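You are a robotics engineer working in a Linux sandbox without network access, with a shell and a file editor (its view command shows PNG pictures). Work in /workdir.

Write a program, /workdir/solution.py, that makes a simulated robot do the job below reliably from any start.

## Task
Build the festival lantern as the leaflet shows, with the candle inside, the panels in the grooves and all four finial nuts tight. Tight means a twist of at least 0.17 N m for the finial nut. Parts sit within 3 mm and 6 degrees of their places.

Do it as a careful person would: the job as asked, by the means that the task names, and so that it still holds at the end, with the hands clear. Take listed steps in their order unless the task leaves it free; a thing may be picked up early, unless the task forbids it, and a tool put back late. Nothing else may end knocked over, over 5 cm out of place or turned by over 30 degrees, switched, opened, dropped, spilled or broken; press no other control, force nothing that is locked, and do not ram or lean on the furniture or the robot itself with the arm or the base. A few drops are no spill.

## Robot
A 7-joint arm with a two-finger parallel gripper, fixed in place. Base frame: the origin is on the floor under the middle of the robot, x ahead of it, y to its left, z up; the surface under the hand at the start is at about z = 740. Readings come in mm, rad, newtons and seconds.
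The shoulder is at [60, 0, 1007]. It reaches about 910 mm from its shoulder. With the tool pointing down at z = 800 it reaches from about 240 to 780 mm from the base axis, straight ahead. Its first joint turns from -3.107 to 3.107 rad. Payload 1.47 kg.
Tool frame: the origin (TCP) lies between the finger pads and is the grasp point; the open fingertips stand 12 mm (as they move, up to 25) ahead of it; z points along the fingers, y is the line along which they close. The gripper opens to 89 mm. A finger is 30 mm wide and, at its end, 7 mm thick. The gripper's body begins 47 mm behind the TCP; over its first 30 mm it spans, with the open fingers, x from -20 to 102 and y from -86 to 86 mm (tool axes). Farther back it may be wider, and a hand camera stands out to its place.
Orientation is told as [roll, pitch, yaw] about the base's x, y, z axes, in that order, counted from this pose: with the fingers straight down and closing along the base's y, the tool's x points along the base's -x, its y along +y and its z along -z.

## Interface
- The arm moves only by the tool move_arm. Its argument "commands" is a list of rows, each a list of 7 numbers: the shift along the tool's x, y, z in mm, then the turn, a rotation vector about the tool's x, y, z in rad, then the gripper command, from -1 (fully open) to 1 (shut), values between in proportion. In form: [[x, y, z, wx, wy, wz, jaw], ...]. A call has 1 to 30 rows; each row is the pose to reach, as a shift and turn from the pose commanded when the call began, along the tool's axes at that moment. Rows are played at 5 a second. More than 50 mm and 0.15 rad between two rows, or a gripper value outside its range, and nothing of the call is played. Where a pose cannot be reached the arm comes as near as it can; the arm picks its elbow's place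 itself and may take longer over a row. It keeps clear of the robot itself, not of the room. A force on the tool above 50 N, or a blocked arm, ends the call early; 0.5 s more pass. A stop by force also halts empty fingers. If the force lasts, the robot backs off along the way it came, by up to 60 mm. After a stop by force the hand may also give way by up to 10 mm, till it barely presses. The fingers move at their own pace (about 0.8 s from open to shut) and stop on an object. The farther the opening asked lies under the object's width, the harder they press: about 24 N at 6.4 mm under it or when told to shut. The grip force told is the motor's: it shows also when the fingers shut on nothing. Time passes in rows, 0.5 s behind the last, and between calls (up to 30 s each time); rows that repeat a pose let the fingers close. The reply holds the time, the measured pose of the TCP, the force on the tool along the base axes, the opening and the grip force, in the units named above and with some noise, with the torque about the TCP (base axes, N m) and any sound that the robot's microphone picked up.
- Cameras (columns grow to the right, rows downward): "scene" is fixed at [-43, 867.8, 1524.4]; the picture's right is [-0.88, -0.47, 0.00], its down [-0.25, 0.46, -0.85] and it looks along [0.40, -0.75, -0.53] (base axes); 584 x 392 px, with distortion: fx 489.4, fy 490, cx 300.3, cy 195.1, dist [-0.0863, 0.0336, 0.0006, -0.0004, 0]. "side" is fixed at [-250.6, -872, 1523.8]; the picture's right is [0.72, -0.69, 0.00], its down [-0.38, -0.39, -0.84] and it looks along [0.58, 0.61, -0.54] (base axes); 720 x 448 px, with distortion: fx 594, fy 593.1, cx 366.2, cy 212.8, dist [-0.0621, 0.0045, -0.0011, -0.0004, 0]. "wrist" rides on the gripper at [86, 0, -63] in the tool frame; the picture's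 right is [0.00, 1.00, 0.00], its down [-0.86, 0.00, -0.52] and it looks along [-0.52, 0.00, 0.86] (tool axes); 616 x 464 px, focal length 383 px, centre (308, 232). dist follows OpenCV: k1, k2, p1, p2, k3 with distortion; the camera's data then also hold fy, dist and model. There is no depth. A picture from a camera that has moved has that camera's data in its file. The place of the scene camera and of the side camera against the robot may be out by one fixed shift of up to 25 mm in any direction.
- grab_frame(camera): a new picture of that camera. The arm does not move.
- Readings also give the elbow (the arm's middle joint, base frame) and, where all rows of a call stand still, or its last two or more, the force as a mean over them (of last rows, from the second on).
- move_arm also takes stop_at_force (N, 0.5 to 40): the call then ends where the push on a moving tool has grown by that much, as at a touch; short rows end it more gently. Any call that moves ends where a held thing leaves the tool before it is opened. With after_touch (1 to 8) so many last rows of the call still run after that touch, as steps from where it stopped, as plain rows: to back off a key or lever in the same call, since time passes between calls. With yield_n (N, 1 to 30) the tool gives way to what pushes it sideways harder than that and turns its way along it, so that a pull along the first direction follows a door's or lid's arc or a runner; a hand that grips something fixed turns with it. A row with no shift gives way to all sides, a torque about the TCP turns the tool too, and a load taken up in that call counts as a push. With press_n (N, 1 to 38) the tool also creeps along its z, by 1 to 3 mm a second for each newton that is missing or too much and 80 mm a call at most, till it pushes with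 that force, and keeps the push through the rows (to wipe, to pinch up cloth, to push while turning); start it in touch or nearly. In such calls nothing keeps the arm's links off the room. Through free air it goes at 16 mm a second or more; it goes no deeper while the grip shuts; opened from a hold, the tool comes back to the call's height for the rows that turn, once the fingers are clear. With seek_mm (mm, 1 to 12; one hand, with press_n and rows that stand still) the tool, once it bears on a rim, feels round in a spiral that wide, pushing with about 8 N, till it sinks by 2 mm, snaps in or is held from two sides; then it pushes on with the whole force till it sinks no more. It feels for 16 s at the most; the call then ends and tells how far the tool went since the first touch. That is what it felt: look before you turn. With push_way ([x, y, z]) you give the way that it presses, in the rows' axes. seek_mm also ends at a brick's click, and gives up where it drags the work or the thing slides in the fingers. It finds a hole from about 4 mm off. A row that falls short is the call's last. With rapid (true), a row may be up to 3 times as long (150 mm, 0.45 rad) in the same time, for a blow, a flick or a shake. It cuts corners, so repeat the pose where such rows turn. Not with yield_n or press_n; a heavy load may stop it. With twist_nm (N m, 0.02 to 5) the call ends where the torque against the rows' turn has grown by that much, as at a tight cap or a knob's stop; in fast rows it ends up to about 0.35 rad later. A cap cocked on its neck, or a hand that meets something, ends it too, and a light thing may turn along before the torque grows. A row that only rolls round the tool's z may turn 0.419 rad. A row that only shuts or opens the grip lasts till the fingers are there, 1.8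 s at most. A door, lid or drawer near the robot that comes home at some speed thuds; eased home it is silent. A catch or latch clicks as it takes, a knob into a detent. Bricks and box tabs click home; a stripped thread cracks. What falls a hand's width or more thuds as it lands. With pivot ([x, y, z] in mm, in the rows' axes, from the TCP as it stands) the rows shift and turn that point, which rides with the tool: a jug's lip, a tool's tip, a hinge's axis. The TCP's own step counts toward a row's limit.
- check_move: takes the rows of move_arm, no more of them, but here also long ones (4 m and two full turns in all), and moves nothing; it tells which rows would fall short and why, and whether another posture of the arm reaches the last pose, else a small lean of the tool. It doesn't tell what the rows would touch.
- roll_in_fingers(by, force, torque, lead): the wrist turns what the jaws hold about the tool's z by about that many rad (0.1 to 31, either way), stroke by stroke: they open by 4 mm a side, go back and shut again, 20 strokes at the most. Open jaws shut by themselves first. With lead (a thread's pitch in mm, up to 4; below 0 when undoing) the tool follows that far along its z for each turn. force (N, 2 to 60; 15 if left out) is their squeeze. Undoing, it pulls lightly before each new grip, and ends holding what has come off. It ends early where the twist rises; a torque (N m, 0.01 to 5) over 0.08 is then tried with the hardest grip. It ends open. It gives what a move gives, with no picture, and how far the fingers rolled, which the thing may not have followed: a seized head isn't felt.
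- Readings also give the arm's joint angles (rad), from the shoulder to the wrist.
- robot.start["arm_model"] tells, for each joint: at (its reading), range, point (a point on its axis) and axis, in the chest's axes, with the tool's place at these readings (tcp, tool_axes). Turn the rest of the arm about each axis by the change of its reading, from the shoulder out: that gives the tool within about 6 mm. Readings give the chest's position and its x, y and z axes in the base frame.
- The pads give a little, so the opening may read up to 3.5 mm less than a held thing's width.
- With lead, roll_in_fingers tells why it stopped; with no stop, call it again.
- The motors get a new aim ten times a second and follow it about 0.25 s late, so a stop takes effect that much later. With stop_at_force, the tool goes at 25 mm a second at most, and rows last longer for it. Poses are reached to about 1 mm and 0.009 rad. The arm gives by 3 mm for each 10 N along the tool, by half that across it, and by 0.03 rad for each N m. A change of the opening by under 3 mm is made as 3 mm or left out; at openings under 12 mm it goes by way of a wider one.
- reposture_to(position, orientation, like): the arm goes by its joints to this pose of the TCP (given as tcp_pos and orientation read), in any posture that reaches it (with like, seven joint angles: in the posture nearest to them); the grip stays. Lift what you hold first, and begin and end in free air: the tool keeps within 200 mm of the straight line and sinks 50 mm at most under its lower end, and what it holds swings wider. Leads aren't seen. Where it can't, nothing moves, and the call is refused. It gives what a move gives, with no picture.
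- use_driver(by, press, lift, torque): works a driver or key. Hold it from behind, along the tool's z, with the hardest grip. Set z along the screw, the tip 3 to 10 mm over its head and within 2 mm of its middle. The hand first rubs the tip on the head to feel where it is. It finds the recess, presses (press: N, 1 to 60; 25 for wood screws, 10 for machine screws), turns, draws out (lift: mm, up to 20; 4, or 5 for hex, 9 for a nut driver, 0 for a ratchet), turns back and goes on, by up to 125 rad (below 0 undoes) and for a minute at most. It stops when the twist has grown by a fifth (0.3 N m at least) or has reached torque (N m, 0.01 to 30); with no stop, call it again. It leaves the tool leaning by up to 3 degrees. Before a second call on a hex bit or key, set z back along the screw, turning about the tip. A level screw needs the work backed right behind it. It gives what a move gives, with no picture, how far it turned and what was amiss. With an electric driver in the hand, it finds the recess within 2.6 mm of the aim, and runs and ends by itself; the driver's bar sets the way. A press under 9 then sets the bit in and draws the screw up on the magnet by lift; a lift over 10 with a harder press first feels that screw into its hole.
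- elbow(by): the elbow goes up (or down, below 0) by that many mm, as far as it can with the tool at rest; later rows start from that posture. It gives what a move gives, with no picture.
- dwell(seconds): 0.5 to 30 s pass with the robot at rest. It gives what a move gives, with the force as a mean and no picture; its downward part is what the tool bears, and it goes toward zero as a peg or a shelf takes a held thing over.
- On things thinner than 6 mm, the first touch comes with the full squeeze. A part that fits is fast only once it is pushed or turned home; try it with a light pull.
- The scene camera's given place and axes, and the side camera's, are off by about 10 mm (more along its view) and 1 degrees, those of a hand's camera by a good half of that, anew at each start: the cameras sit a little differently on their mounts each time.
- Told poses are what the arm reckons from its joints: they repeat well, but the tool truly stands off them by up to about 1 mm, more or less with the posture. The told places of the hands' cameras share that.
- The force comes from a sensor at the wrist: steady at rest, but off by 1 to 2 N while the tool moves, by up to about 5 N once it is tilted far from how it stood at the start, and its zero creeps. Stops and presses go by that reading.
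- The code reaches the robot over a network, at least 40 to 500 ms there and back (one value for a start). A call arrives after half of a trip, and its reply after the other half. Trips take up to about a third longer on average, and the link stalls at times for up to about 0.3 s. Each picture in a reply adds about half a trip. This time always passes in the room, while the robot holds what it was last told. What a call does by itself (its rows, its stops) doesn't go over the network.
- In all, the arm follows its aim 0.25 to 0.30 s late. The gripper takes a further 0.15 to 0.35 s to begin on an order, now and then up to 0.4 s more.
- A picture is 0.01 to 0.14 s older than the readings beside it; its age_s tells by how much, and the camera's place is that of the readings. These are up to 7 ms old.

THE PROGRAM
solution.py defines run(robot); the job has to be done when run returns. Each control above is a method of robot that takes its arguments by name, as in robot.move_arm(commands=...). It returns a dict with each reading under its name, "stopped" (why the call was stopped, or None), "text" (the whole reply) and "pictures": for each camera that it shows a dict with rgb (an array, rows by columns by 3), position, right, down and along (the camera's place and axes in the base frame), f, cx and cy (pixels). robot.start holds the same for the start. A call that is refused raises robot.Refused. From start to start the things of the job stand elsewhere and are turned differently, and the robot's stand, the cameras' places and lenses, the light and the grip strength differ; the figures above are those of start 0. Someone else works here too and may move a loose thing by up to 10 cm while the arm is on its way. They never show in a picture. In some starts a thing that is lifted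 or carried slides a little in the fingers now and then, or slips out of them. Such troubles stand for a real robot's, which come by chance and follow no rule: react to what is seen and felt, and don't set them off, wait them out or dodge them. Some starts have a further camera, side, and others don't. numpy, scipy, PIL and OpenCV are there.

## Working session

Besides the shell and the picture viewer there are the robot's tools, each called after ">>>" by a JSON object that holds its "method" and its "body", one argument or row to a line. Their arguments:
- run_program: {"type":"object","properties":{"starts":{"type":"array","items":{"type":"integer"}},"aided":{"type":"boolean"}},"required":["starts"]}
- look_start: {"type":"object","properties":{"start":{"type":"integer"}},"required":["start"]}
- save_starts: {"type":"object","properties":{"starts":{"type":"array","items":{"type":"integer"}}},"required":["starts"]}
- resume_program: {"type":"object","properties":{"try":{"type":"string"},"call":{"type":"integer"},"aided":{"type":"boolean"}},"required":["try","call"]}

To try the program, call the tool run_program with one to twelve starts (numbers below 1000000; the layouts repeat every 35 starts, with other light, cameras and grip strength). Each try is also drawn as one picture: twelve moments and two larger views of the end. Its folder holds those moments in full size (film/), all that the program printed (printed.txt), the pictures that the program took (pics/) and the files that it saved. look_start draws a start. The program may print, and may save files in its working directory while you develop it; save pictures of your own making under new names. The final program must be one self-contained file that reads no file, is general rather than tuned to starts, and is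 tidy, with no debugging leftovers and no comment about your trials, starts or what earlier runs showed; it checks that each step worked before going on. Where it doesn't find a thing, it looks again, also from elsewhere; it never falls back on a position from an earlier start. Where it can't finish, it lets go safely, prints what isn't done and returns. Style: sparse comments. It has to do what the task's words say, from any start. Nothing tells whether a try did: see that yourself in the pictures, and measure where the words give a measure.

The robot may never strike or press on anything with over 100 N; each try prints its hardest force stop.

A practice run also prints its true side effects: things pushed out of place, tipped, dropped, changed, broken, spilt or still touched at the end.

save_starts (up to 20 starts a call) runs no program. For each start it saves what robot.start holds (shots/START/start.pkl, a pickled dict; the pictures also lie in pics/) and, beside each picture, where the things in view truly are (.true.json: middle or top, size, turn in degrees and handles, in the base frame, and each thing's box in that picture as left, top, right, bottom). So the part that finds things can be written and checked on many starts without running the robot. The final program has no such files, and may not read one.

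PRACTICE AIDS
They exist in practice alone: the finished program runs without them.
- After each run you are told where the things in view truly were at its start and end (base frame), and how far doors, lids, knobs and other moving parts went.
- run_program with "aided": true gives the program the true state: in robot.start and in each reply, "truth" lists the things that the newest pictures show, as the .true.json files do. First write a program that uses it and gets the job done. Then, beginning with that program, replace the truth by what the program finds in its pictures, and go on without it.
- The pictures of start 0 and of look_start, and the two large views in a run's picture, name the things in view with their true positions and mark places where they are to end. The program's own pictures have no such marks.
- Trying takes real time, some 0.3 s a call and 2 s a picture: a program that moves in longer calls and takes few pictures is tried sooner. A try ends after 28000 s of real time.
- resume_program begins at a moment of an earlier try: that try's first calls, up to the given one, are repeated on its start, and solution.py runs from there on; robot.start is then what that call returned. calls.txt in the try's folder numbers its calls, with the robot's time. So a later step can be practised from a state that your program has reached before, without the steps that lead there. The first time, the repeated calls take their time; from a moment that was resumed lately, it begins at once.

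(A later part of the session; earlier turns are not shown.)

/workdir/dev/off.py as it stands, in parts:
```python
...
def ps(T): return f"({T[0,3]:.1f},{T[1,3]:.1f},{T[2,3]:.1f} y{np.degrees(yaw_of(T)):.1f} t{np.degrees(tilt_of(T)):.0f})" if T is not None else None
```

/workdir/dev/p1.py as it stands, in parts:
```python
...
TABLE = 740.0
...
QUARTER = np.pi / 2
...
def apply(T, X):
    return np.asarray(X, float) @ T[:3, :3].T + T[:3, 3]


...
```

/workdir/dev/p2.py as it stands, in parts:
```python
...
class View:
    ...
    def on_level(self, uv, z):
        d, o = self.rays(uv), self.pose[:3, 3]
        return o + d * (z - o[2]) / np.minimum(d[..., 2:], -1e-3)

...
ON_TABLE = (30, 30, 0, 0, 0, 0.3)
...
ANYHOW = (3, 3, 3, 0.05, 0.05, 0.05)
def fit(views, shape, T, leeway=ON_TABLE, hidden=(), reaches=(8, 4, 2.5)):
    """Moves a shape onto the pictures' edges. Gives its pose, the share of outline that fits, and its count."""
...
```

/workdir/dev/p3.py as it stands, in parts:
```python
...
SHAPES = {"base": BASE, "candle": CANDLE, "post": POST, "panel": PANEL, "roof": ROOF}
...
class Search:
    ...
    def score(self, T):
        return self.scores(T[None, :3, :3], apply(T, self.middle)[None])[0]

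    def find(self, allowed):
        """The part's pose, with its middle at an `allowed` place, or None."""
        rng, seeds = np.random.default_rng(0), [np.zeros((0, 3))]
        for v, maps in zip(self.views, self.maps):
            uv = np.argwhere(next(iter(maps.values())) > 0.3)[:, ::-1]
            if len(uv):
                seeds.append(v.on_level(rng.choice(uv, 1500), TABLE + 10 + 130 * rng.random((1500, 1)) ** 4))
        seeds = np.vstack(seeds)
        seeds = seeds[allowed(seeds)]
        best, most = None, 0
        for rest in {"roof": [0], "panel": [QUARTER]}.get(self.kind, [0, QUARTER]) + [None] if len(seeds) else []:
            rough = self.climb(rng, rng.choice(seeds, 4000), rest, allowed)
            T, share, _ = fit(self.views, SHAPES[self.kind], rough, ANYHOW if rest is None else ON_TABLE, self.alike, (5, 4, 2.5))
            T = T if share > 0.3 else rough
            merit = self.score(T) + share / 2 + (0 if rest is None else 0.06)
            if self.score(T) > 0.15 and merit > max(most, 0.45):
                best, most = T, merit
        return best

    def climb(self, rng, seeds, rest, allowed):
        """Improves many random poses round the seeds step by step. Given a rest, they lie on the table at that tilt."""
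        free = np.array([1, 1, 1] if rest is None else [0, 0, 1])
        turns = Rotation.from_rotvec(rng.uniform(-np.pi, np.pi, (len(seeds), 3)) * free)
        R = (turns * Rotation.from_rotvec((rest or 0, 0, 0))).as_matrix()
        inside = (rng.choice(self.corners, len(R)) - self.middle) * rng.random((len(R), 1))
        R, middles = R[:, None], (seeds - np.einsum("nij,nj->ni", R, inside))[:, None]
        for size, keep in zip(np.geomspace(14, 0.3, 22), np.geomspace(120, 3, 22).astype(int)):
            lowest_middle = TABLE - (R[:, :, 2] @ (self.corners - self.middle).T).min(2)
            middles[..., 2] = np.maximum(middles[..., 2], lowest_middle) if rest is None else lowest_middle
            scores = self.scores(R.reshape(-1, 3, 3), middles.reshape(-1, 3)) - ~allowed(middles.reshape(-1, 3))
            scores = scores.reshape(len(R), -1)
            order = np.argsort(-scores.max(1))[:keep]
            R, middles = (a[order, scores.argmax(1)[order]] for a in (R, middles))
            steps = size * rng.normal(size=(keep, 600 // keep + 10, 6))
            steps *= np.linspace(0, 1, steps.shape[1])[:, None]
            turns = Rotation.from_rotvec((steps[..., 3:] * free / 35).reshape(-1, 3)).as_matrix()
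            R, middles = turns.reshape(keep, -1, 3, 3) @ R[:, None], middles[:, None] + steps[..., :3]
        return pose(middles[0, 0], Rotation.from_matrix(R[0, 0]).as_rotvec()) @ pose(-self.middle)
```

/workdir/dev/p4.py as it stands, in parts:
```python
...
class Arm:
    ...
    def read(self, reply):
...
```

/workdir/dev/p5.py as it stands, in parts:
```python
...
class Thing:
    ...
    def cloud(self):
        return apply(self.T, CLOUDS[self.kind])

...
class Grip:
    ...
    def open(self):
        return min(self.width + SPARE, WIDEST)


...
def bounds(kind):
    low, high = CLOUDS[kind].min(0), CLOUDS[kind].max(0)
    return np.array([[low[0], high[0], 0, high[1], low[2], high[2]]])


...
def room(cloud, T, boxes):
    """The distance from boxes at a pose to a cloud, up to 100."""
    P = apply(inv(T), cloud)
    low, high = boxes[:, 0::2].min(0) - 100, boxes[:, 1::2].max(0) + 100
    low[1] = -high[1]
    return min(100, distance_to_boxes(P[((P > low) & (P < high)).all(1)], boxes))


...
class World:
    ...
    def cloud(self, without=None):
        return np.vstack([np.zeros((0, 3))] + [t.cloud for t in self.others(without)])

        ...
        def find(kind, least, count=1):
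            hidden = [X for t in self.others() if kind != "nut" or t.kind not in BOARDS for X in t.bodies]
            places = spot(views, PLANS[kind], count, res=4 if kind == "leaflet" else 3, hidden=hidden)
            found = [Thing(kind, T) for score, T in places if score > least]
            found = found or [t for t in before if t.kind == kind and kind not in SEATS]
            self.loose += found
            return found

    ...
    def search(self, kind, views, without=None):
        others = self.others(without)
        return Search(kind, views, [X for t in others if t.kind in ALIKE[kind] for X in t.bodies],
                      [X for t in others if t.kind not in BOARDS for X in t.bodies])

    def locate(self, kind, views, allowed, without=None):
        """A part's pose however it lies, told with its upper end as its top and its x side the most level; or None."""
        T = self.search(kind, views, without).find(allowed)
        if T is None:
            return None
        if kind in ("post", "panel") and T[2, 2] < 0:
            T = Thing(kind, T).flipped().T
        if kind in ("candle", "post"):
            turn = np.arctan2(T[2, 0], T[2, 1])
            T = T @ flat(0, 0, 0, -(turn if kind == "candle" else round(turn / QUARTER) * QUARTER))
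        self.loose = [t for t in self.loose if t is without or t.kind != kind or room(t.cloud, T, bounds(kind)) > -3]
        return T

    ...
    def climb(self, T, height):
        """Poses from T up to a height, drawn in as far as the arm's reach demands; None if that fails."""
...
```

```bash
cd /workdir && cat dev/p6.py
```

```text
# ---------------------------------------------------------------- the job

SEARCH = np.vstack([np.zeros(3), lathe((1.3, 0), n=6), lathe((2.6, 0), n=12)])
VIEW_DISTANCE = {"candle": 110, "post": 90, "panel": 90, "roof": 110, "nut": 125, "base": 80}
SLIDE = 25.0    # allowance for a part that has slid down in the fingers
PITCH = 1.0
FIRM, TIGHT = 0.3, 0.21
TRIES = 8


class Job:
    def __init__(self, robot):
        self.robot, self.arm = robot, Arm(robot)
        self.world = World(self.arm.chain)
        self.eye = self.grip = self.lost_at = None
        self.rounds = self.misses = 0
        self.bias, self.tight = np.zeros(3), set()

    # moving and looking

    def check_hold(self):
        grip = self.grip
        if grip and abs(self.arm.gap - grip.width) > min(4, grip.width / 2):
            self.lost_at = grip.part(self.arm.T).middle
            self.release()
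            raise Lost(f"the {grip.kind} has left the fingers")

    def expect_free(self, stopped):
        self.check_hold()
        if stopped:
            raise Setback(f"a move was {stopped}")

    def travel(self, T, gap=WIDEST):
        """Up, over and down to T. An empty hand opens to `gap` on the way."""
        arm = self.arm
        up, across, down = self.world.route(arm.aim, arm.q, T, (arm.gap, arm.gap if self.grip else gap), self.grip)
        self.expect_free(arm.follow(up, step=30))
        if self.grip:
            self.expect_free(arm.follow(across, step=35))
        else:
            arm.open(gap)
            self.expect_free(across and arm.swing(across))
        self.expect_free(arm.follow(down, step=12, rest=1, stop_at_force=8) if down else arm.follow([T]))

    def snap(self, T=None):
        if T is not None:
            self.travel(T)
        hand = [apply(self.arm.T, X) for X in fingers(self.arm.gap)] + (self.grip.part(self.arm.T).bodies if self.grip else [])
        return self.robot.grab_frame(camera="wrist")["pictures"]["wrist"], hand

    def look(self, T=None):
        return View(*self.snap(T), self.eye)

    def survey(self):
        """Looks over the whole table, from other places each time, and finds everything on it."""
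        world = self.world
        ring, offset = ((520, 0), (520, 12), (560, 6), (500, -7))[self.rounds % 4]
        self.rounds += 1
        angles = np.radians(np.arange(-55, 96, 25) + offset)
        shots = [self.snap(leaned(downward([SHOULDER[0] + ring * np.cos(a), ring * np.sin(a), TABLE + 440], a), 0.54))
                 for a in angles[::1 if azimuth(self.arm.p) < angles.mean() else -1]]
        self.eye = self.eye or Eye([picture["rgb"] for picture, _ in shots])
        views = [View(*shot, self.eye) for shot in shots]
        if world.ground is None:
            return self.find_base(views)
        world.find_lantern(views)
        x, y, _ = world.base.middle if self.lost_at is None else self.lost_at
        views += [self.look(T) for T in world.all_round(np.array([x, y, TABLE + 40]), 230, 0.5 * self.misses)]
        world.take_stock(views, self.wanted())

    def find_base(self, views):
        """Finds the bare base, and corrects the camera's place by views all round it."""
        world = self.world
        score, T = max((spot([v], PLANS["base"])[0] for v in views), key=lambda found: found[0])
        if score < 0.15:
            raise Setback("the base isn't to be seen")
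        world.base = Thing("base", T)
        world.take_stock(views)
        world.base.T, share = calibrate(self.eye, views + [self.look(P) for P in world.all_round(T[:3, 3] + 30 * UP, 180)], T)
        if share < 0.6:
            self.eye.fix = np.eye(4)
            raise Setback("the views of the base don't agree")
        world.take_stock(views)
        world.ground = ConvexHull(world.cloud()[:, :2]).equations

    def lantern_stands(self):
        """Whether, seen from where the hand is, the lantern stands where it is thought to."""
        T, share, _ = self.world.fit_lantern([self.look()], self.world.base.T, fit)
        return share > 0.45 and self.world.lantern_shift(T) < 1.8

    def measure_lantern(self):
        world, target = self.world, self.world.base.middle
        views = [self.look(T) for T in world.two_sides(target, azimuth(target) + np.arange(-3, 4) * np.pi / 4, 220)]
        T, share, _ = world.fit_lantern(views, world.base.T)
        if share < 0.45:
            raise Setback("the lantern isn't where it was")
        if world.lantern_shift(T) > 1.2:
            world.base.T, self.bias = T, np.zeros(3)

    def sight_roof(self):
        """Sees how the roof hangs in the fingers, since its round knob lets it turn."""
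        view = self.look()
        view.hand = view.hand[:2]
        fits = [fit([view], ROOF, lifted(self.grip.part(self.arm.T).T, -slid), (3, 3, 5, 0.02, 0.02, 0.1), reaches=(14, 8, 4, 2.5))
                for slid in (0, 5, 10)]
        T, share, _ = max(fits, key=lambda f: f[1])
        if share > 0.5:
            self.grip.tool = inv(T) @ self.arm.T

    def examine(self, part):
        """Takes a close look at a part and corrects its pose; searches round it if it doesn't stand there."""
        world, views = self.world, []
        for searched in (False, True):
            if part.upright or part.kind == "nut":
                top = part.middle + HANDLING[part.kind].top / 2 * UP
                headings = azimuth(top) + np.arange(-3, 4) * np.pi / 4 + 0.3 * (self.misses % 3 + searched)
                if part.kind == "panel":
                    headings = yaw_of(part.T) + QUARTER * np.arange(4)
                views = [self.look(T) for T in world.two_sides(top, headings, VIEW_DISTANCE[part.kind])]
                T = world.measure(part, views)
                if T is not None:
                    part.T = T
                    return
            elif searched:
                return
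            if searched or part.kind not in PROBES:
                break
            views += [self.look(T) for T in world.all_round(part.middle, 140, 0.5 * self.misses)]
            T = world.locate(part.kind, views, lambda points: np.linalg.norm(points - part.middle, axis=1) < 100, part)
            if T is None:
                break
            part.T = T
        raise Setback(f"the {part.kind} isn't where it was")

    # handling

    def take(self, part, plan, lift=25, look=True):
        arm, world, grip, h = self.arm, self.world, plan.grip, HANDLING[part.kind]
        way = world.climb(backed(plan.take, 30), plan.take[2, 3] + h.top - h.point + 48)
        if way is None:
            raise Setback(f"the {part.kind} is out of reach")
        self.travel(way[-1], grip.open)
        if look and not world.still_there(part, self.look()):
            raise Setback(f"the {part.kind} has moved")
        self.expect_free(arm.follow(way[::-1] + [plan.take], step=4, stop_at_force=5))
        arm.open(0)
        if abs(arm.gap - grip.width) > min(3.5, grip.width / 2):
            arm.open(grip.open)
            raise Setback(f"the fingers didn't get the {part.kind}")
        self.grip, world.loose = grip, [t for t in world.loose if t is not part]
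        self.expect_free(arm.follow([backed(plan.take, lift)], step=8))

    def release(self):
        self.arm.open(self.grip.width + SPARE - 4)
        self.grip = None

    def lower(self, T, marks, end=-9):
        """Straight down to the height `end` over T, slowly near the marked heights. True if it met something."""
        heights, h = [], self.arm.aim[2, 3] - T[2, 3]
        while h > end:
            h = max(end, h - (1.5 if any(-5 < h - mark < 20 for mark in marks) else 5))
            heights.append(h)
        stopped = self.arm.follow([lifted(T, h) for h in heights], stop_at_force=6)
        self.check_hold()
        return bool(stopped)

    def set_down(self, plan):
        self.travel(lifted(plan.leave, SLIDE + 15))
        if not self.lower(plan.leave, (0,)):
            raise Setback(f"the {self.grip.kind} found no table under it")
        part = self.grip.part(plan.leave)
        self.world.loose.append(part)
        self.release()
        self.expect_free(self.arm.follow([backed(self.arm.aim, 20)], step=10))
        return part

    def put_aside(self):
        world, kind = self.world, self.grip.kind
        for rest in (0, *HANDLING[kind].rests):
            plan = world.best_place(world.cloud(), self.grip, None, world.table_places(self.grip.part(self.arm.T), rest), 0)[1]
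            if plan:
                return self.set_down(plan)
        raise Setback(f"there is no room to put the {kind} down")

    def bring_base_near(self):
        """Moves the bare base to where an upright hand reaches its farthest rod."""
        world = self.world
        plan = world.plan(world.base, [world.within_reach()], 0, 20)
        if plan is None:
            raise Setback("the base is out of reach")
        self.take(world.base, plan, lift=12)
        try:
            self.expect_free(self.arm.follow([lifted(plan.leave, 12)], step=8, rest=1))
        finally:
            if self.grip:
                self.lower(lifted(self.arm.aim, plan.leave[2, 3] - self.arm.aim[2, 3]), (0,))
                world.base.T = flat(*self.grip.part(self.arm.aim).T[:2, 3], TABLE, yaw_of(self.grip.part(self.arm.aim).T))
                self.release()
        self.examine(world.base)

    def fetch(self, kind):
        """Takes a part in a grip that serves for its seat, first setting it up or nearer if need be."""
        world = self.world
        parts = sorted((t for t in world.loose if t.kind == kind), key=lambda t: (not t.astray, radius(t.middle)))
        if not parts:
            raise Setback(f"no {kind} is to be seen")
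        part = parts[self.misses // 2 % len(parts)]
        for _ in range(5):
            self.examine(part)
            plan = world.into_seat(part)
            if plan:
                return self.take(part, plan)
            plan = world.onto_table(part)
            if plan is None:
                raise Setback(f"the hand finds no grip on the {kind}")
            self.take(part, plan)
            part = self.set_down(plan)
        raise Setback(f"the {kind} doesn't stay upright")

    def choose_seat(self):
        """The seat for the held part, the plan for it, and the tool's pose over it."""
        world, grip = self.world, self.grip
        entry = HANDLING[grip.kind].entry
        plan = world.best_place(world.cloud(), grip, None, world.seat_places(grip.kind), entry)[1]
        if plan is None:
            raise Setback(f"the hand can't bring the {grip.kind} to its seat")
        place = grip.part(plan.leave).T
        seat = min(world.vacant(grip.kind), key=lambda k: apart(world.seated(grip.kind, k).T, place))
        return seat, plan, lifted(plan.leave, SLIDE + max(entry + 5, TABLE + ROD_TOP - place[2, 3]))

    def feel_in(self, plan):
        """Lowers the held part into its seat, trying all round till it goes in. Gives how high the tool stays."""
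        arm, kind, T = self.arm, self.grip.kind, plan.leave
        entry = rim = HANDLING[kind].entry
        # In a shallow seat a part that has slid stops as high as one on the rim, so the rim is felt too.
        shallow = entry < SLIDE
        for offset in [SEARCH[0], 4.5 * T[:3, 1]] * shallow + list(SEARCH):
            aim = nudged(T, self.bias + offset)
            self.expect_free(arm.follow([lifted(aim, arm.aim[2, 3] - T[2, 3])], step=10))
            if not self.lower(aim, (entry, 0), plan.early or -9) and not plan.early:
                raise Setback(f"the {kind} found no seat")
            high = arm.p[2] - T[2, 3]
            if high < rim - min(0.5 * entry, 30):
                self.bias = self.bias + offset / 2
                return high
            rim = max(rim, high) if shallow else rim
            self.expect_free(arm.follow([lifted(arm.aim, 3 + entry * shallow)], step=10))
        raise Setback(f"the {kind} doesn't go in")

    def upright_at(self, point, gap):
        """An upright tool pose at a point of the lantern, turned as the hand is if that is there already."""
        arm, cloud = self.arm, self.world.cloud()
        if apart(arm.aim, pose(point)) < 8 and tilt_of(arm.aim) > np.pi - 0.03:
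            return downward(point + self.bias, yaw_of(arm.aim))
        choices = [downward(point + self.bias, yaw_of(self.world.base.T) + k * QUARTER) for k in range(4)]
        return min(choices, key=lambda T: self.world.strain(cloud, lifted(T, 12), gap, 30))

    def excess(self, part, most):
        """Feels with the fingertips how far a part stands above its pose, which is `most` at the most."""
        arm, h = self.arm, HANDLING[part.kind]
        T = self.upright_at(apply(part.T, (0, 0, h.top + fingertip(h.probe))), h.probe)
        highest = Thing(part.kind, lifted(part.T, most))
        self.world.loose.append(highest)
        try:
            self.travel(lifted(T, most + 12), h.probe)
        finally:
            self.world.loose.remove(highest)
        high = arm.p[2] - T[2, 3] if self.lower(T, (0, most)) else -np.inf
        self.expect_free(arm.follow([lifted(arm.aim, 12)], step=12))
        return high

    def install(self):
        """Seats the held part in the lantern and makes sure that it is down."""
        world, kind = self.world, self.grip.kind
        seat, plan, over = self.choose_seat()
        try:
            self.travel(over)
            if kind == "roof":
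                self.sight_roof()
            elif not self.lantern_stands():
                self.measure_lantern()
            seat, plan, over = self.choose_seat()
            if mismatch(over, self.arm.aim) > 0.1:
                self.travel(over)
            high = self.feel_in(plan)
            self.release()
        except Lost:
            if apart(self.arm.T, over) > 8:
                raise
            high = min(HANDLING[kind].entry, 50)
        if high > 1.5:
            part = world.seated(kind, seat, THREAD * (kind == "nut"))
            high = self.excess(part, high)
            if abs(high) > 2:
                self.lost_at, part.T = part.middle, lifted(part.T, max(high, 0))
                plan = world.into_seat(part) if high > 0 else None
                if plan:
                    self.take(part, plan, look=False)
                raise Setback(f"the {kind} isn't down in its seat")
        world.fitted[kind].append(seat)

    def tighten(self, seat):
        """Runs a nut down its rod, tightens it, and feels that it has come down onto the roof."""
        arm, nut, h = self.arm, self.world.seated("nut", seat), HANDLING["nut"]
        home = self.upright_at(apply(nut.T, (0, 0, 28)), h.width + SPARE - 4)
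        self.travel(lifted(home, THREAD), h.width + SPARE - 4)
        arm.open(0)
        if abs(arm.gap - h.width) > 3.5:
            arm.open(h.width + SPARE)
            self.world.fitted["nut"].remove(seat)
            raise Setback("the nut isn't on its rod")

        def holds(angle, torque):
            stuck = "twist" in (arm.roll(angle, force=15, torque=torque, lead=PITCH) or "")
            self.expect_free(arm.follow([lifted(home, 0.5 if stuck else max(0.5, arm.p[2] - home[2, 3]))], step=10))
            return stuck

        if self.misses > 1:
            holds(-2 * np.pi, FIRM)
        # The pads may slip short of the firm twist; the nut must then at least bear the lesser one.
        run_down = any(holds(18, TIGHT) for _ in range(3))
        if not run_down or not any(holds(1.5, torque) for torque in (FIRM, FIRM, TIGHT, TIGHT, TIGHT)):
            raise Setback("the nut doesn't get tight")
        if abs(self.excess(nut, THREAD)) > 2:
            raise Setback("the nut binds before it is down")
        self.tight.add(seat)

    # the whole

    def wanted(self):
        return next((kind for kind in SEATS if self.world.vacant(kind)), None)

    def progress(self):
        return sum(map(len, self.world.fitted.values())) + len(self.tight)

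    def undone(self):
        counts = {f"{kind} to be fitted": len(self.world.vacant(kind)) for kind in SEATS}
        counts["nut to be tightened"] = len(SEATS["nut"]) - len(self.tight)
        return [f"{count} x {what}" for what, count in counts.items() if count]

    def advance(self):
        world = self.world
        slack = set(world.fitted["nut"]) - self.tight
        if self.grip:
            self.install()
        elif slack:
            self.tighten(min(slack))
        elif not self.progress() and farthest_rod(world.base.T) > EASY_REACH:
            self.bring_base_near()
        else:
            if self.wanted() == "roof":
                self.measure_lantern()
            self.fetch(self.wanted())

    def build(self):
        """Goes on step by step. After a setback it frees the hand, looks at everything again and tries anew."""
        self.arm.follow(self.world.climb(self.arm.aim, TABLE + 380) or [])
        unsure, farthest = True, 0
        while self.undone() and self.misses < TRIES:
            try:
                if unsure:
                    if self.grip and self.grip.kind != "panel":
                        self.put_aside()
                    self.survey()
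                    unsure = False
                self.advance()
            except (Setback, self.robot.Refused) as why:
                print(f"Setback: {why}")
                unsure, self.misses = True, self.misses + 1
            if self.progress() > farthest:
                farthest, self.misses, self.lost_at = self.progress(), 0, None

    def step_back(self):
        arm = self.arm
        if self.grip:
            try:
                self.put_aside()
            except (Setback, self.robot.Refused):
                arm.follow([lifted(arm.aim, TABLE - arm.p[2])], step=4, stop_at_force=6)
                arm.open(arm.gap + SPARE)
        arm.follow(self.world.climb(arm.aim, TABLE + 300) or [], step=25)
        arm.open(WIDEST)


def run(robot):
    job = Job(robot)
    job.build()
    job.step_back()
    if job.undone():
        print("Not done: " + ", ".join(job.undone()))
```

```bash
cd /workdir && cat dev/dbg.py dev/c1.py dev/off.py dev/t_search.py lg.sh dev/build.py
```

```text
import pickle, os, time as _time, traceback
np.set_printoptions(precision=1,suppress=True,linewidth=170)
_LOG=open('log.txt','w'); _SH=[]; _J=[None]; _N=[0]; _ST={}
START=int(os.getcwd().split('start')[-1])
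DROPS={}; STOP={}; NOSCREW=False; RESUME=None
def L(*a):
    J=_J[0]; print(f"[{J.arm.reply['time_s']:.0f}s c{_N[0]}]",*a,file=_LOG,flush=True)
def ps(T): return f"({T[0,3]:.1f},{T[1,3]:.1f},{T[2,3]:.1f} y{np.degrees(yaw_of(T)):.1f} t{np.degrees(tilt_of(T)):.0f})" if T is not None else None
class _Counted:
    def __init__(s,r): s.r=r
    def __getattr__(s,n):
        f=getattr(s.r,n)
        if n in('start','Refused'): return f
        def g(**k): _N[0]+=1; return f(**k)
        return g
def _wrap(cls,name,before=None,after=None):
    f=getattr(cls,name)
    def g(self,*a,**k):
        if before: before(self,*a,**k)
        try: r=f(self,*a,**k)
        except Setback as e:
            if not getattr(e,'seen',0): e.seen=1; L('!! SETBACK in',name,str(e)[:110],ps(_J[0].arm.T),'gap',_J[0].arm.gap); _save()
            raise
        if after: after(self,r,*a,**k)
        return r
    setattr(cls,name,g)
def _save():
    J=_J[0]; pickle.dump(dict(shots=_SH,fix=J.eye.fix if J.eye else None,grey=J.eye.grey if J.eye else None),open('shots.pkl','wb')); pickle.dump(_ST,open('states.pkl','wb'))
def _state(J):
    W=J.world; g=J.grip
    return dict(base=None if W.base is None else W.base.T.copy(),fitted={k:list(v) for k,v in W.fitted.items()},loose=[(t.kind,t.T.copy(),t.astray) for t in W.loose],ground=W.ground,
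                grip=g and (g.kind,g.tool,g.width),lost_at=J.lost_at,bias=J.bias,tight=set(J.tight),misses=J.misses,rounds=J.rounds,aim=J.arm.aim,jaw=J.arm.jaw,eye=J.eye and (J.eye.fix,J.eye.grey))
def _load(J,S):
    W=J.world; W.base=Thing('base',S['base']); W.fitted=S['fitted']; W.loose=[Thing(*t) for t in S['loose']]; W.ground=S['ground']
    J.grip=S['grip'] and Grip(*S['grip']); J.lost_at,J.bias,J.tight,J.misses,J.rounds=[S[k] for k in('lost_at','bias','tight','misses','rounds')]
    J.arm.aim,J.arm.jaw=S['aim'],S['jaw']; J.eye=Eye.__new__(Eye); J.eye.fix,J.eye.grey=S['eye']
def _mark(J,*a):
    _ST[_N[0]]=dict(_state(J),what=traceback.extract_stack()[-3].line)
def _snap(J,T=None):
    if T is not None: J.travel(T)
    hand=[apply(J.arm.T,X) for X in fingers(J.arm.gap)]+(J.grip.part(J.arm.T).bodies if J.grip else [])
    r=J.robot.grab_frame(camera='wrist'); p=r['pictures']['wrist']
    q={k:v for k,v in p.items() if k!='rgb'}; q['png']=cv2.imencode('.png',p['rgb'])[1]
    who=[f.name for f in traceback.extract_stack() if f.name in('survey','find_base','examine','take','lantern_stands','measure_lantern','sight_roof')][-1:]
    _SH.append(dict(q,hand=hand,tool=J.arm.T.copy(),gap=J.arm.gap,name=who[0] if who else '?',state=_state(J),truth=r.get('truth'),t=J.arm.reply['time_s']))
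    return p,hand
Job.snap=_snap
def _true(kind,p):
    tr=[q for s in _SH[-3:] for q in (s['truth'] or []) if kind in q['name'] and 'holder' not in q['name']]
    if not tr: return ''
    q=min(tr,key=lambda q:np.linalg.norm(np.array(q['centre'])-p)); return f"TRUE {q['centre']} y{q['yaw']} t{q['tilt']}"
def _init(s,r,*a):
    _J[0]=s
_wrap(Job,'__init__',after=_init)
_wrap(Job,'survey',before=_mark,after=lambda s,r:L('survey',len(_SH),'base',ps(s.world.base.T),' '.join(f"{t.kind}{'*'*t.astray}({t.T[0,3]:.0f},{t.T[1,3]:.0f})" for t in s.world.loose)))
_wrap(Job,'find_base',after=lambda s,r,v:L('calibrated',s.eye.fix[:3,3],np.degrees(rotvec(s.eye.fix))))
_wrap(Job,'examine',after=lambda s,r,p:L('examine',len(_SH),p.kind,ps(p.T),p.middle,_true(p.kind,p.middle)))
_wrap(Job,'take',after=lambda s,r,p,P,**k:L('take',p.kind,ps(P.take),'leave',ps(P.leave),f'early {P.early:.0f} gap',s.arm.gap,'grip',s.arm.reply['finger_force']))
_wrap(World,'fit_lantern',after=lambda s,r,v,T,*a:L('  lantern',len(_SH),ps(r[0]),f'd{s.lantern_shift(r[0]):.1f} share {r[1]:.2f}/{r[2]}'))
_wrap(World,'locate',after=lambda s,r,k,*a:L('  locate',len(_SH),k,ps(r),'' if r is None else Thing(k,r).middle,'' if r is None else _true(k,Thing(k,r).middle)))
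_wrap(Job,'sight_roof',before=lambda s:L('  roof thought',ps(s.grip.part(s.arm.T).T)),after=lambda s,r:L('  roof seen',ps(s.grip.part(s.arm.T).T),_true('roof',s.arm.p)))
_wrap(Job,'lower',after=lambda s,r,T,*a:L('  lower',r,f'high {s.arm.p[2]-T[2,3]:.1f}',s.arm.p,s.arm.force,'gap',s.arm.gap))
_wrap(Job,'feel_in',after=lambda s,r,P:L('in',f'{r:.1f}','bias',s.bias))
_wrap(Job,'excess',after=lambda s,r,*a:L('excess',f'{r:.1f}'))
_wrap(Job,'set_down',after=lambda s,r,p:L('set down',ps(r.T)))
def _drop(J):
    kind=J.grip.kind; key=(kind,len(J.world.fitted[kind]))
    todo=DROPS.get(START,{}).get(key)
    if not todo: return
    f=todo.pop(0)
    A=J.arm; over=J.choose_seat()[2]
    if f>=1: J.travel(over)
    else:
        way=J.world.route(A.aim,A.q,over,(A.gap,A.gap),J.grip)[1]; A.follow(way[:1+int(f*len(way))],step=35)
    L('DROP',key,f,J.grip.part(A.T).middle); A.open(J.grip.open); A.open(0); J.check_hold()
_wrap(Job,'install',before=_drop)
class _Stop(BaseException): pass
def _adv(J):
    if J.progress()>=STOP.get(START,99): raise _Stop
    _mark(J)
_wrap(Job,'advance',before=_adv)
def _drift(s,r,T,*a):
    q=s.arm.chain.joints(T)
    if s.grip and q is not None and np.abs(s.arm.q-q).max()>0.25: L('  drift',(s.arm.q-q).round(2).tolist(),s.arm.reply['elbow'])
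_wrap(Job,'travel',after=_drift)
for _n in('travel','tighten','fetch','measure_lantern','put_aside','bring_base_near'): _wrap(Job,_n)
_tighten=Job.tighten
Job.tighten=lambda s,seat: s.tight.add(seat) if NOSCREW else _tighten(s,seat)
_wrap(World,'measure',after=lambda s,r,p,v,**k:(k or r is None) and L('  recheck' if k else '  measure',len(_SH),ps(r),None if r is None else round(apart(r,p.T),1)))
_read=Arm.read
def _rd(s,reply):
    if _J[0] and 'fingers rolled' in reply: s.reply=reply; L('roll',reply['fingers rolled'],reply['tcp_pos'],reply['stopped'],reply.get('sound'))
    return _read(s,reply)
Arm.read=_rd
def _play(s,r,path,**k):
    if r and 'force on the tool' not in r: L('stop:',r[:100])
    if s.reply.get('sound'): L('sound',s.reply['sound'])
_wrap(Arm,'play',after=_play)
_wrap(Arm,'swing',after=lambda s,r,T:(r or s.reply.get('sound')) and L('swing:',r,s.reply.get('sound')))
_run=run
def _resumed(robot):
    folder,call=RESUME; S=pickle.load(open(f'/workdir/runs/{folder}/states.pkl','rb'))[call]
    s0=pickle.load(open(f'/workdir/shots/{START%35}/start.pkl','rb')); _N[0]=call
    if 'tcp_pos' not in robot.start: robot.start.update(robot.dwell(seconds=0.5))
    for k in ('arm_model','chest position'): robot.start.setdefault(k,s0[k])
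    J=Job(robot); _load(J,S)
    climb,survey=J.world.climb,J.survey
    def once(*a): J.world.climb=climb
    J.world.climb=once
    if 'survey' not in S['what']:
        def skip(): J.survey=survey; del J.put_aside
        J.survey=skip; J.put_aside=lambda:None
    J.build(); J.step_back(); print(J.undone())
def run(robot):
    t0=_time.time(); robot=_Counted(robot)
    try: (_resumed if RESUME else _run)(robot)
    except _Stop: _J[0].step_back()
    except Exception: print(traceback.format_exc()[-600:]); L(traceback.format_exc())
    _save(); J=_J[0]
    print('END',{k:len(v) for k,v in J.world.fitted.items()},'tight',len(J.tight),f"{J.arm.reply['time_s']:.0f}s real {_time.time()-t0:.0f}s cpu {_time.process_time():.0f}")
NOSCREW=True
DROPS={3:{('candle',0):[.4],('post',0):[.5],('post',2):[.8],('panel',0):[.4],('panel',2):[.7],('roof',0):[.4],('nut',0):[.4],('nut',1):[.9]},
       12:{('candle',0):[.8],('post',1):[.3],('post',3):[.9],('panel',1):[.2],('panel',3):[.9],('roof',0):[.8],('nut',0):[.6],('nut',2):[1]}}
import sys, pickle, json, os
sys.path.insert(0,'/workdir'); sys.path.insert(0,'/workdir/dev')
from mont import mont
for _p in ('p1','p2','p3','p4','p5','p6'):
    if os.path.exists(f'/workdir/dev/{_p}.py'): exec(compile(open(f'/workdir/dev/{_p}.py').read(),f'/workdir/dev/{_p}.py','exec'))
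np.set_printoptions(precision=2,suppress=True,linewidth=170)
DS=(1,2,3,4,6,8,13,19,23,25,33,34)
def load(s,run='007'):
    S=pickle.load(open(f'/workdir/runs/{run}_start{s}/shots.pkl','rb'))
    eye=Eye([p['rgb'] for p in S[:7]]); V=[]
    for p in S:
        T=np.eye(4); T[:3,:3]=p['R']; T[:3,3]=p['tcp']
        v=View(p,[apply(T,X) for X in fingers(p.get('gap',88.8))],eye); v.tool=T; v.name=p['name']; V.append(v)
    return eye,V
def truth(s,name):
    out=[]
    for x in json.load(open(f'/workdir/shots/{s%35}/pics/000_scene.true.json'))['things']:
        if x['name']==name: out.append(flat(x['centre'][0],x['centre'][1],x['foot_top_z'][0],np.radians(x['yaw'])))
    return out
def overlay(v,shape,T,hidden=(),scale=3,reach=2.5,pad=15,im=None):
    X,N,F,W=edge_points(v,shape,T,hidden,reach)
    uv=v.project(apply(T,X)); allp=v.project(apply(T,np.vstack([c for c,m in shape if m])))
    x0,y0=np.maximum(allp.min(0)-pad,0).astype(int); x1,y1=np.minimum(allp.max(0)+pad,[v.w,v.h]).astype(int)
    im=cv2.resize((v.rgb if im is None else im)[y0:y1,x0:x1,::-1],None,fx=scale,fy=scale,interpolation=cv2.INTER_CUBIC)
    e=misfit(v,T,(X,N,F,W))
    for u,w,r in zip(uv,W,e):
        cv2.circle(im,tuple(((u-[x0,y0]+.5)*scale*16-8).astype(int)),12,(0,255,0) if w>0.3 and abs(r)<1.2 else (255,0,255),-1,cv2.LINE_AA,4)
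    return im
CAL=pickle.load(open('/workdir/dev/cal.pkl','rb')); ALL=pickle.load(open('/workdir/dev/all.pkl','rb'))
def tru(s,name):
    out=[]
    for x in ALL[s%35]:
        T=flat(x['centre'][0],x['centre'][1],x['foot_top_z'][0],np.radians(x['yaw']))
        if x['name']==name and all(apart(T,o)>6 for o in out): out.append(T)
    return out
import glob
def shots(run):
    D=pickle.load(open(glob.glob(f'/workdir/runs/{run}/shots.pkl')[0],'rb'))
    eye=Eye.__new__(Eye); eye.fix,eye.grey=D['fix'],D['grey']; V=[]
    for p in D['shots']:
        p['rgb']=cv2.imdecode(p['png'],1); v=View(p,p.get('hand') or [apply(p['tool'],X) for X in fingers(p['gap'])],eye); v.tool,v.gap=p['tool'],p['gap']; v.name,v.state,v.truth,v.t=p['name'],p['state'],p['truth'],p['t']; V.append(v)
    return V
def world_at(v,s=0):
    W=World(Chain(pickle.load(open(f'/workdir/shots/{s%35}/start.pkl','rb')))); S=v.state
    W.base=Thing('base',S['base']); W.fitted={k:list(x) for k,x in S['fitted'].items()}; W.loose=[Thing(*t) for t in S['loose']]
    W.ground=S['ground'] if S.get('ground') is not None else ConvexHull(W.cloud()[:,:2]).equations
    return W
def ps(T): return f"({T[0,3]:.1f},{T[1,3]:.1f},{T[2,3]:.1f} y{np.degrees(yaw_of(T)):.1f} t{np.degrees(tilt_of(T)):.0f})" if T is not None else None
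exec(open('/workdir/dev/off.py').read())
import re,time
NAME={'post':'grooved post','panel':'lantern panel','candle':'electric candle','roof':'lantern roof'}
def cases(run,most=5):
    V=shots(run); s=int(run.split('start')[1]); seen={}
    for line in open(f'/workdir/runs/{run}/log.txt'):
        m=re.search(r'locate (\d+) (\w+)',line)
        if not m: continue
        n,kind=int(m[1]),m[2]; k=n-1
        while k>0 and V[k-1].name==V[n-1].name and n-k<11: k-=1
        views=V[k:n]; W=world_at(V[n-1],s)
        known=[t for t in W.others() if t.kind==kind and not t.astray and (t.upright or kind=='x')]
        tr=[q for v in views for q in v.truth if q['name']==NAME[kind] and all(np.linalg.norm(t.middle[:2]-q['centre'][:2])>7 for t in known if t.T[2,3]>745)]
        if not tr: continue
        q=tr[-1]; key=(views[0].name,tuple(np.round(np.array(q['centre'])/8)))
        seen[key]=seen.get(key,0)+1
        if seen[key]>2: continue
        W.loose=[t for t in W.loose if not(t.kind==kind and (t.astray or t.T[2,3]<745))]
        yield n,kind,views,W,q
if __name__=='__main__':
  for run in sys.argv[1:]:
    for n,kind,views,W,q in cases(run):
        c=np.array(q['centre']); t=time.time()
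        T=W.locate(kind,views,(lambda X:W.outside(X)<150) if views[0].name=='survey' else (lambda X:np.linalg.norm(X-c-[8,8,0],axis=1)<100))
        e=None if T is None else Thing(kind,T).middle-c
        print(run[:3],run[9:],n,views[0].name[:3],len(views),kind,'true',q['centre'],q['yaw'],q['tilt'],'err',None if e is None else e.round(1),'' if T is None else f"y{np.degrees(yaw_of(T)):.0f} t{np.degrees(tilt_of(T)):.0f} x{np.degrees(np.arcsin(T[2,0])):.0f}",f'{time.time()-t:.0f}s',flush=True)
#!/bin/bash
# lg.sh RUN [context]: the log round each setback, and a digest of the rest
f=/workdir/runs/$1/log.txt
grep -v -E "recheck|  lantern .* d(0|1)\.[0-9] " $f | sed -E 's/ TRUE/ T/; s/ (leaflet|post rack|nut board|panel rack)\([-0-9,]*\)//g' | cut -c1-210 | grep -E -B${2:-2} -A${3:-5} "SETBACK|DROP|Traceback"
import sys,os
parts=[f'/workdir/dev/{p}.py' for p in ('p1','p2','p3','p4','p5','p6') if os.path.exists(f'/workdir/dev/{p}.py')]
s=''.join(open(p).read() for p in parts)
for extra in sys.argv[1:]: s+='\n\n'+open(f'/workdir/dev/{extra}.py').read()
open('/workdir/solution.py','w').write(s); compile(s,'solution.py','exec')
```

```bash
cd /workdir && python3 - <<'EOF'
import re
p='dev/p3.py'; s=open(p).read()
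old=s[s.index("    def find(self, allowed):"):s.index("    def climb(self, rng, seeds, rest, allowed):")]
new='''    def find(self, allowed, supported):
        """The part's pose, `supported` and with its middle at an `allowed` place, or None."""
        rng, seeds = np.random.default_rng(0), [np.zeros((0, 3))]
        for v, maps in zip(self.views, self.maps):
            uv = np.argwhere(next(iter(maps.values())) > 0.3)[:, ::-1]
            if len(uv):
                seeds.append(v.on_level(rng.choice(uv, 1500), TABLE + 10 + 130 * rng.random((1500, 1)) ** 4))
        seeds = np.vstack(seeds)
        seeds = seeds[allowed(seeds)]
        best, most = None, 0.45
        for rest in {"roof": [0], "panel": [QUARTER]}.get(self.kind, [0, QUARTER]) + [None, None] if len(seeds) else []:
            rough = self.climb(rng, rng.choice(seeds, 4000), rest, allowed)
            tries = [(ANYHOW, (5, 4, 2.5), 0), (ANYHOW, (14, 8, 4, 2.5), 0)] + [(ON_TABLE, (5, 4, 2.5), 0.04)] * (rest is not None)
            for leeway, reaches, bonus in tries:
                T, share, _ = fit(self.views, SHAPES[self.kind], rough, leeway, self.alike, reaches)
                T = T if share > 0.3 else rough
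                merit = self.score(T) + share / 2 + bonus
                if DEBUG: print('   ', rest, reaches[0], bonus, ps(T), apply(T, self.middle).round(1), f'{self.score(T):.2f} {share:.2f} {merit:.2f}', supported(T))
                if self.score(T) > 0.15 and merit > most and supported(T):
                    best, most = T, merit
        return best

'''
s=s.replace(old,new)
open(p,'w').write(s)
p='dev/p5.py'; s=open(p).read()
s=s.replace('''        T = self.search(kind, views, without).find(allowed)
''','''        cloud = self.cloud(without)

        def supported(T):
            height = Thing(kind, T).cloud[:, 2].min() - TABLE
            return -3 < height < 3 or (height > 0 and room(cloud, T, bounds(kind)) < 5)

        T = self.search(kind, views, without).find(allowed, supported)
''')
open(p,'w').write(s)
p='dev/off.py'; s=open(p).read()
s+="\nDEBUG=int(os.environ.get('D',0))\n"
open(p,'w').write(s)
EOF
(timeout 550 python3 dev/t_search.py 020_start0 020_start6 022_start4 > /tmp/a.txt 2>&1 &) ; timeout 550 python3 dev/t_search.py 023_start3 023_start12 > /tmp/b.txt 2>&1; sleep 5; cat /tmp/a.txt /tmp/b.txt
```

```text
020 0 25 sur 11 panel true [403.0, -189.0, 749.0] -28.0 81 err [ 0.4 -0.5 -0. ] y152 t81 x-0 1s
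020 0 29 exa 4 panel true [403.0, -189.0, 749.0] -28.0 81 err [-0.3 -1.8 -0.4] y-28 t80 x-0 1s
020 6 25 sur 11 panel true [623.0, 259.0, 741.0] 31.0 90 err [1.1 0.3 0.5] y31 t90 x-0 1s
020 6 29 exa 4 panel true [623.0, 259.0, 741.0] 31.0 90 err [0.5 1.4 0.5] y-150 t90 x0 1s
022 4 33 sur 11 post true [248.0, 539.0, 750.0] -86.0 90 err [-0.1  0.4  1.1] y90 t89 x-4 2s
022 4 37 exa 4 post true [248.0, 539.0, 750.0] -86.0 90 err [0.1 2.2 0.6] y-90 t90 x-15 1s
022 4 52 sur 11 post true [210.0, 411.0, 750.0] 117.0 90 err [1.3 1.  5.3] y116 t85 x7 2s
022 4 60 exa 4 post true [210.0, 411.0, 750.0] 117.0 90 err [ 0.1  0.5 -0.2] y117 t90 x0 1s
022 4 71 sur 11 post true [210.0, 411.0, 750.0] 117.0 90 err [0.4 1.  3.7] y116 t87 x5 2s
022 4 75 exa 4 post true [210.0, 411.0, 750.0] 117.0 90 err [ 0.1  0.8 -0.2] y-63 t90 x0 1s
022 4 99 exa 4 post true [270.0, 540.0, 750.0] -21.0 90 err None  1s
022 4 104 exa 4 post true [198.0, 355.0, 750.0] -167.0 90 err None  1s
023 3 43 sur 11 post true [302.0, -82.0, 790.0] 175.0 0 err [-0.3 -0.4  0. ] y86 t0 x0 2s
023 3 65 sur 11 post true [459.0, -17.0, 790.0] -90.0 0 err None  2s
023 3 80 sur 11 post true [459.0, -17.0, 790.0] -90.0 0 err [ 0.3  0.1 -0.4] y1 t1 x0 2s
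023 3 98 sur 11 panel true [490.0, -261.0, 793.0] 34.0 90 err [-0.4 -1.   2. ] y33 t90 x-84 1s
023 3 112 sur 11 panel true [490.0, -261.0, 793.0] 34.0 90 err [-0.6 -0.1  2.3] y24 t89 x-84 1s
023 3 146 exa 4 panel true [490.0, -261.0, 793.0] 34.0 90 err [-0.  -1.2  1.3] y27 t89 x-84 1s
023 3 161 exa 4 panel true [490.0, -261.0, 793.0] 34.0 90 err [-1.  -0.1  1.2] y30 t90 x-84 1s
023 12 47 sur 11 post true [126.0, 435.0, 802.0] 154.0 0 err [-0.2 -0.4  0.1] y64 t0 x-0 2s
023 12 60 sur 11 post true [126.0, 435.0, 802.0] 154.0 0 err [-2.3 -1.1 -0.2] y156 t3 x2 2s
023 12 66 exa 6 post true [126.0, 435.0, 802.0] 154.0 0 err [-2.2 -1.5  0.2] y154 t3 x2 1s
023 12 87 exa 4 post true [126.0, 435.0, 802.0] 154.0 0 err [ 0.4 -0.9 -0. ] y-117 t1 x-0 1s
023 12 124 sur 11 post true [258.0, 452.0, 750.0] -166.0 90 err [-0.4  0.   3.7] y17 t86 x-2 2s
023 12 128 exa 4 post true [258.0, 452.0, 750.0] -166.0 90 err [-0.8  0.3  1.8] y16 t89 x1 1s
023 12 151 sur 11 panel true [513.0, 272.0, 748.0] -36.0 90 err [-0.6  0.9  0.9] y-36 t90 x9 1s
023 12 155 exa 4 panel true [513.0, 272.0, 748.0] -36.0 90 err [-0.7  0.6  0.2] y144 t90 x-9 1s
023 12 166 sur 11 panel true [513.0, 272.0, 748.0] -36.0 90 err [-1.4 -0.2  0.5] y-36 t90 x9 1s
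023 12 188 exa 4 panel true [513.0, 273.0, 748.0] -36.0 90 err [-1.1 -0.4  0. ] y144 t89 x-10 1s
023 12 215 sur 11 panel true [522.0, 267.0, 749.0] -39.0 90 err [0.4 1.1 0.7] y-39 t90 x11 1s
023 12 223 exa 4 panel true [522.0, 267.0, 749.0] -39.0 90 err [-0.7  0.1 -0.1] y-39 t89 x12 1s
023 12 234 sur 11 panel true [522.0, 267.0, 749.0] -39.0 90 err [-0.   0.8  0.9] y141 t90 x-10 1s
023 12 238 exa 4 panel true [522.0, 267.0, 749.0] -39.0 90 err [-1.  -0.3 -0.2] y-39 t89 x11 1s
```

```bash
cd /workdir && D=1 timeout 550 python3 dev/t_search.py 020_start0 022_start4 023_start12 023_start3 > /tmp/a.txt 2>&1; python3 - <<'EOF'
import re
blk=[]
for l in open('/tmp/a.txt'):
    if l.startswith('    '): blk.append(l.split()); continue
    fl=[float(b[-2]) for b in blk if b[2]=='0.04' and b[-1]=='True']; an=[float(b[-2]) for b in blk if b[2]=='0' and b[-1]=='True']
    print(l.strip()[:120],'| flat',round(max(fl,default=0)-0.04,2),'any',max(an,default=0)); blk=[]
EOF
```

```text
020 0 25 sur 11 panel true [403.0, -189.0, 749.0] -28.0 81 err [ 0.4 -0.5 -0. ] y152 t81 x-0 1s | flat 0.9 any 1.19
020 0 29 exa 4 panel true [403.0, -189.0, 749.0] -28.0 81 err [-0.3 -1.8 -0.4] y-28 t80 x-0 1s | flat 0.99 any 1.17
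022 4 33 sur 11 post true [248.0, 539.0, 750.0] -86.0 90 err [-0.1  0.4  1.1] y90 t89 x-4 2s | flat 0.85 any 0.9
022 4 37 exa 4 post true [248.0, 539.0, 750.0] -86.0 90 err [0.1 2.2 0.6] y-90 t90 x-15 1s | flat 0.81 any 0.95
022 4 52 sur 11 post true [210.0, 411.0, 750.0] 117.0 90 err [1.3 1.  5.3] y116 t85 x7 2s | flat 0.61 any 0.66
022 4 60 exa 4 post true [210.0, 411.0, 750.0] 117.0 90 err [ 0.1  0.5 -0.2] y117 t90 x0 1s | flat 0.93 any 0.87
022 4 71 sur 11 post true [210.0, 411.0, 750.0] 117.0 90 err [0.4 1.  3.7] y116 t87 x5 2s | flat 0.61 any 0.65
022 4 75 exa 4 post true [210.0, 411.0, 750.0] 117.0 90 err [ 0.1  0.8 -0.2] y-63 t90 x0 1s | flat 0.84 any 0.86
022 4 99 exa 4 post true [270.0, 540.0, 750.0] -21.0 90 err None  1s | flat 0.21 any 0.31
022 4 104 exa 4 post true [198.0, 355.0, 750.0] -167.0 90 err None  1s | flat 0.12 any 0.13
023 12 47 sur 11 post true [126.0, 435.0, 802.0] 154.0 0 err [-0.2 -0.4  0.1] y64 t0 x-0 2s | flat 0.87 any 0.98
023 12 60 sur 11 post true [126.0, 435.0, 802.0] 154.0 0 err [-2.3 -1.1 -0.2] y156 t3 x2 2s | flat 0.3 any 0.57
023 12 66 exa 6 post true [126.0, 435.0, 802.0] 154.0 0 err [-2.2 -1.5  0.2] y154 t3 x2 1s | flat 0.42 any 0.61
023 12 87 exa 4 post true [126.0, 435.0, 802.0] 154.0 0 err [ 0.4 -0.9 -0. ] y-117 t1 x-0 1s | flat 0.74 any 0.9
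023 12 124 sur 11 post true [258.0, 452.0, 750.0] -166.0 90 err [-0.4  0.   3.7] y17 t86 x-2 2s | flat 0.6 any 0.67
023 12 128 exa 4 post true [258.0, 452.0, 750.0] -166.0 90 err [-0.8  0.3  1.8] y16 t89 x1 1s | flat 0.75 any 0.82
023 12 151 sur 11 panel true [513.0, 272.0, 748.0] -36.0 90 err [-0.6  0.9  0.9] y-36 t90 x9 1s | flat 0.81 any 1.14
023 12 155 exa 4 panel true [513.0, 272.0, 748.0] -36.0 90 err [-0.7  0.6  0.2] y144 t90 x-9 1s | flat 1.03 any 1.2
023 12 166 sur 11 panel true [513.0, 272.0, 748.0] -36.0 90 err [-1.4 -0.2  0.5] y-36 t90 x9 1s | flat 0.82 any 1.12
023 12 188 exa 4 panel true [513.0, 273.0, 748.0] -36.0 90 err [-1.1 -0.4  0. ] y144 t89 x-10 1s | flat 0.92 any 1.23
023 12 215 sur 11 panel true [522.0, 267.0, 749.0] -39.0 90 err [0.4 1.1 0.7] y-39 t90 x11 1s | flat 0.85 any 1.15
023 12 223 exa 4 panel true [522.0, 267.0, 749.0] -39.0 90 err [-0.7  0.1 -0.1] y-39 t89 x12 1s | flat 0.94 any 1.19
023 12 234 sur 11 panel true [522.0, 267.0, 749.0] -39.0 90 err [-0.   0.8  0.9] y141 t90 x-10 1s | flat 0.77 any 1.13
023 12 238 exa 4 panel true [522.0, 267.0, 749.0] -39.0 90 err [-1.  -0.3 -0.2] y-39 t89 x11 1s | flat 0.93 any 1.15
023 3 43 sur 11 post true [302.0, -82.0, 790.0] 175.0 0 err [-0.3 -0.4  0. ] y86 t0 x0 2s | flat 0.44 any 0.44
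023 3 65 sur 11 post true [459.0, -17.0, 790.0] -90.0 0 err None  2s | flat 0.25 any 0.35
023 3 80 sur 11 post true [459.0, -17.0, 790.0] -90.0 0 err [ 0.3  0.1 -0.4] y1 t1 x0 2s | flat 0.51 any 0.57
023 3 98 sur 11 panel true [490.0, -261.0, 793.0] 34.0 90 err [-0.4 -1.   2. ] y33 t90 x-84 1s | flat 0.0 any 0.69
023 3 112 sur 11 panel true [490.0, -261.0, 793.0] 34.0 90 err [-0.6 -0.1  2.3] y24 t89 x-84 1s | flat 0.09 any 0.74
023 3 146 exa 4 panel true [490.0, -261.0, 793.0] 34.0 90 err [-0.  -1.2  1.3] y27 t89 x-84 1s | flat -0.11 any 0.94
023 3 161 exa 4 panel true [490.0, -261.0, 793.0] 34.0 90 err [-1.  -0.1  1.2] y30 t90 x-84 1s | flat -0.01 any 0.98
```

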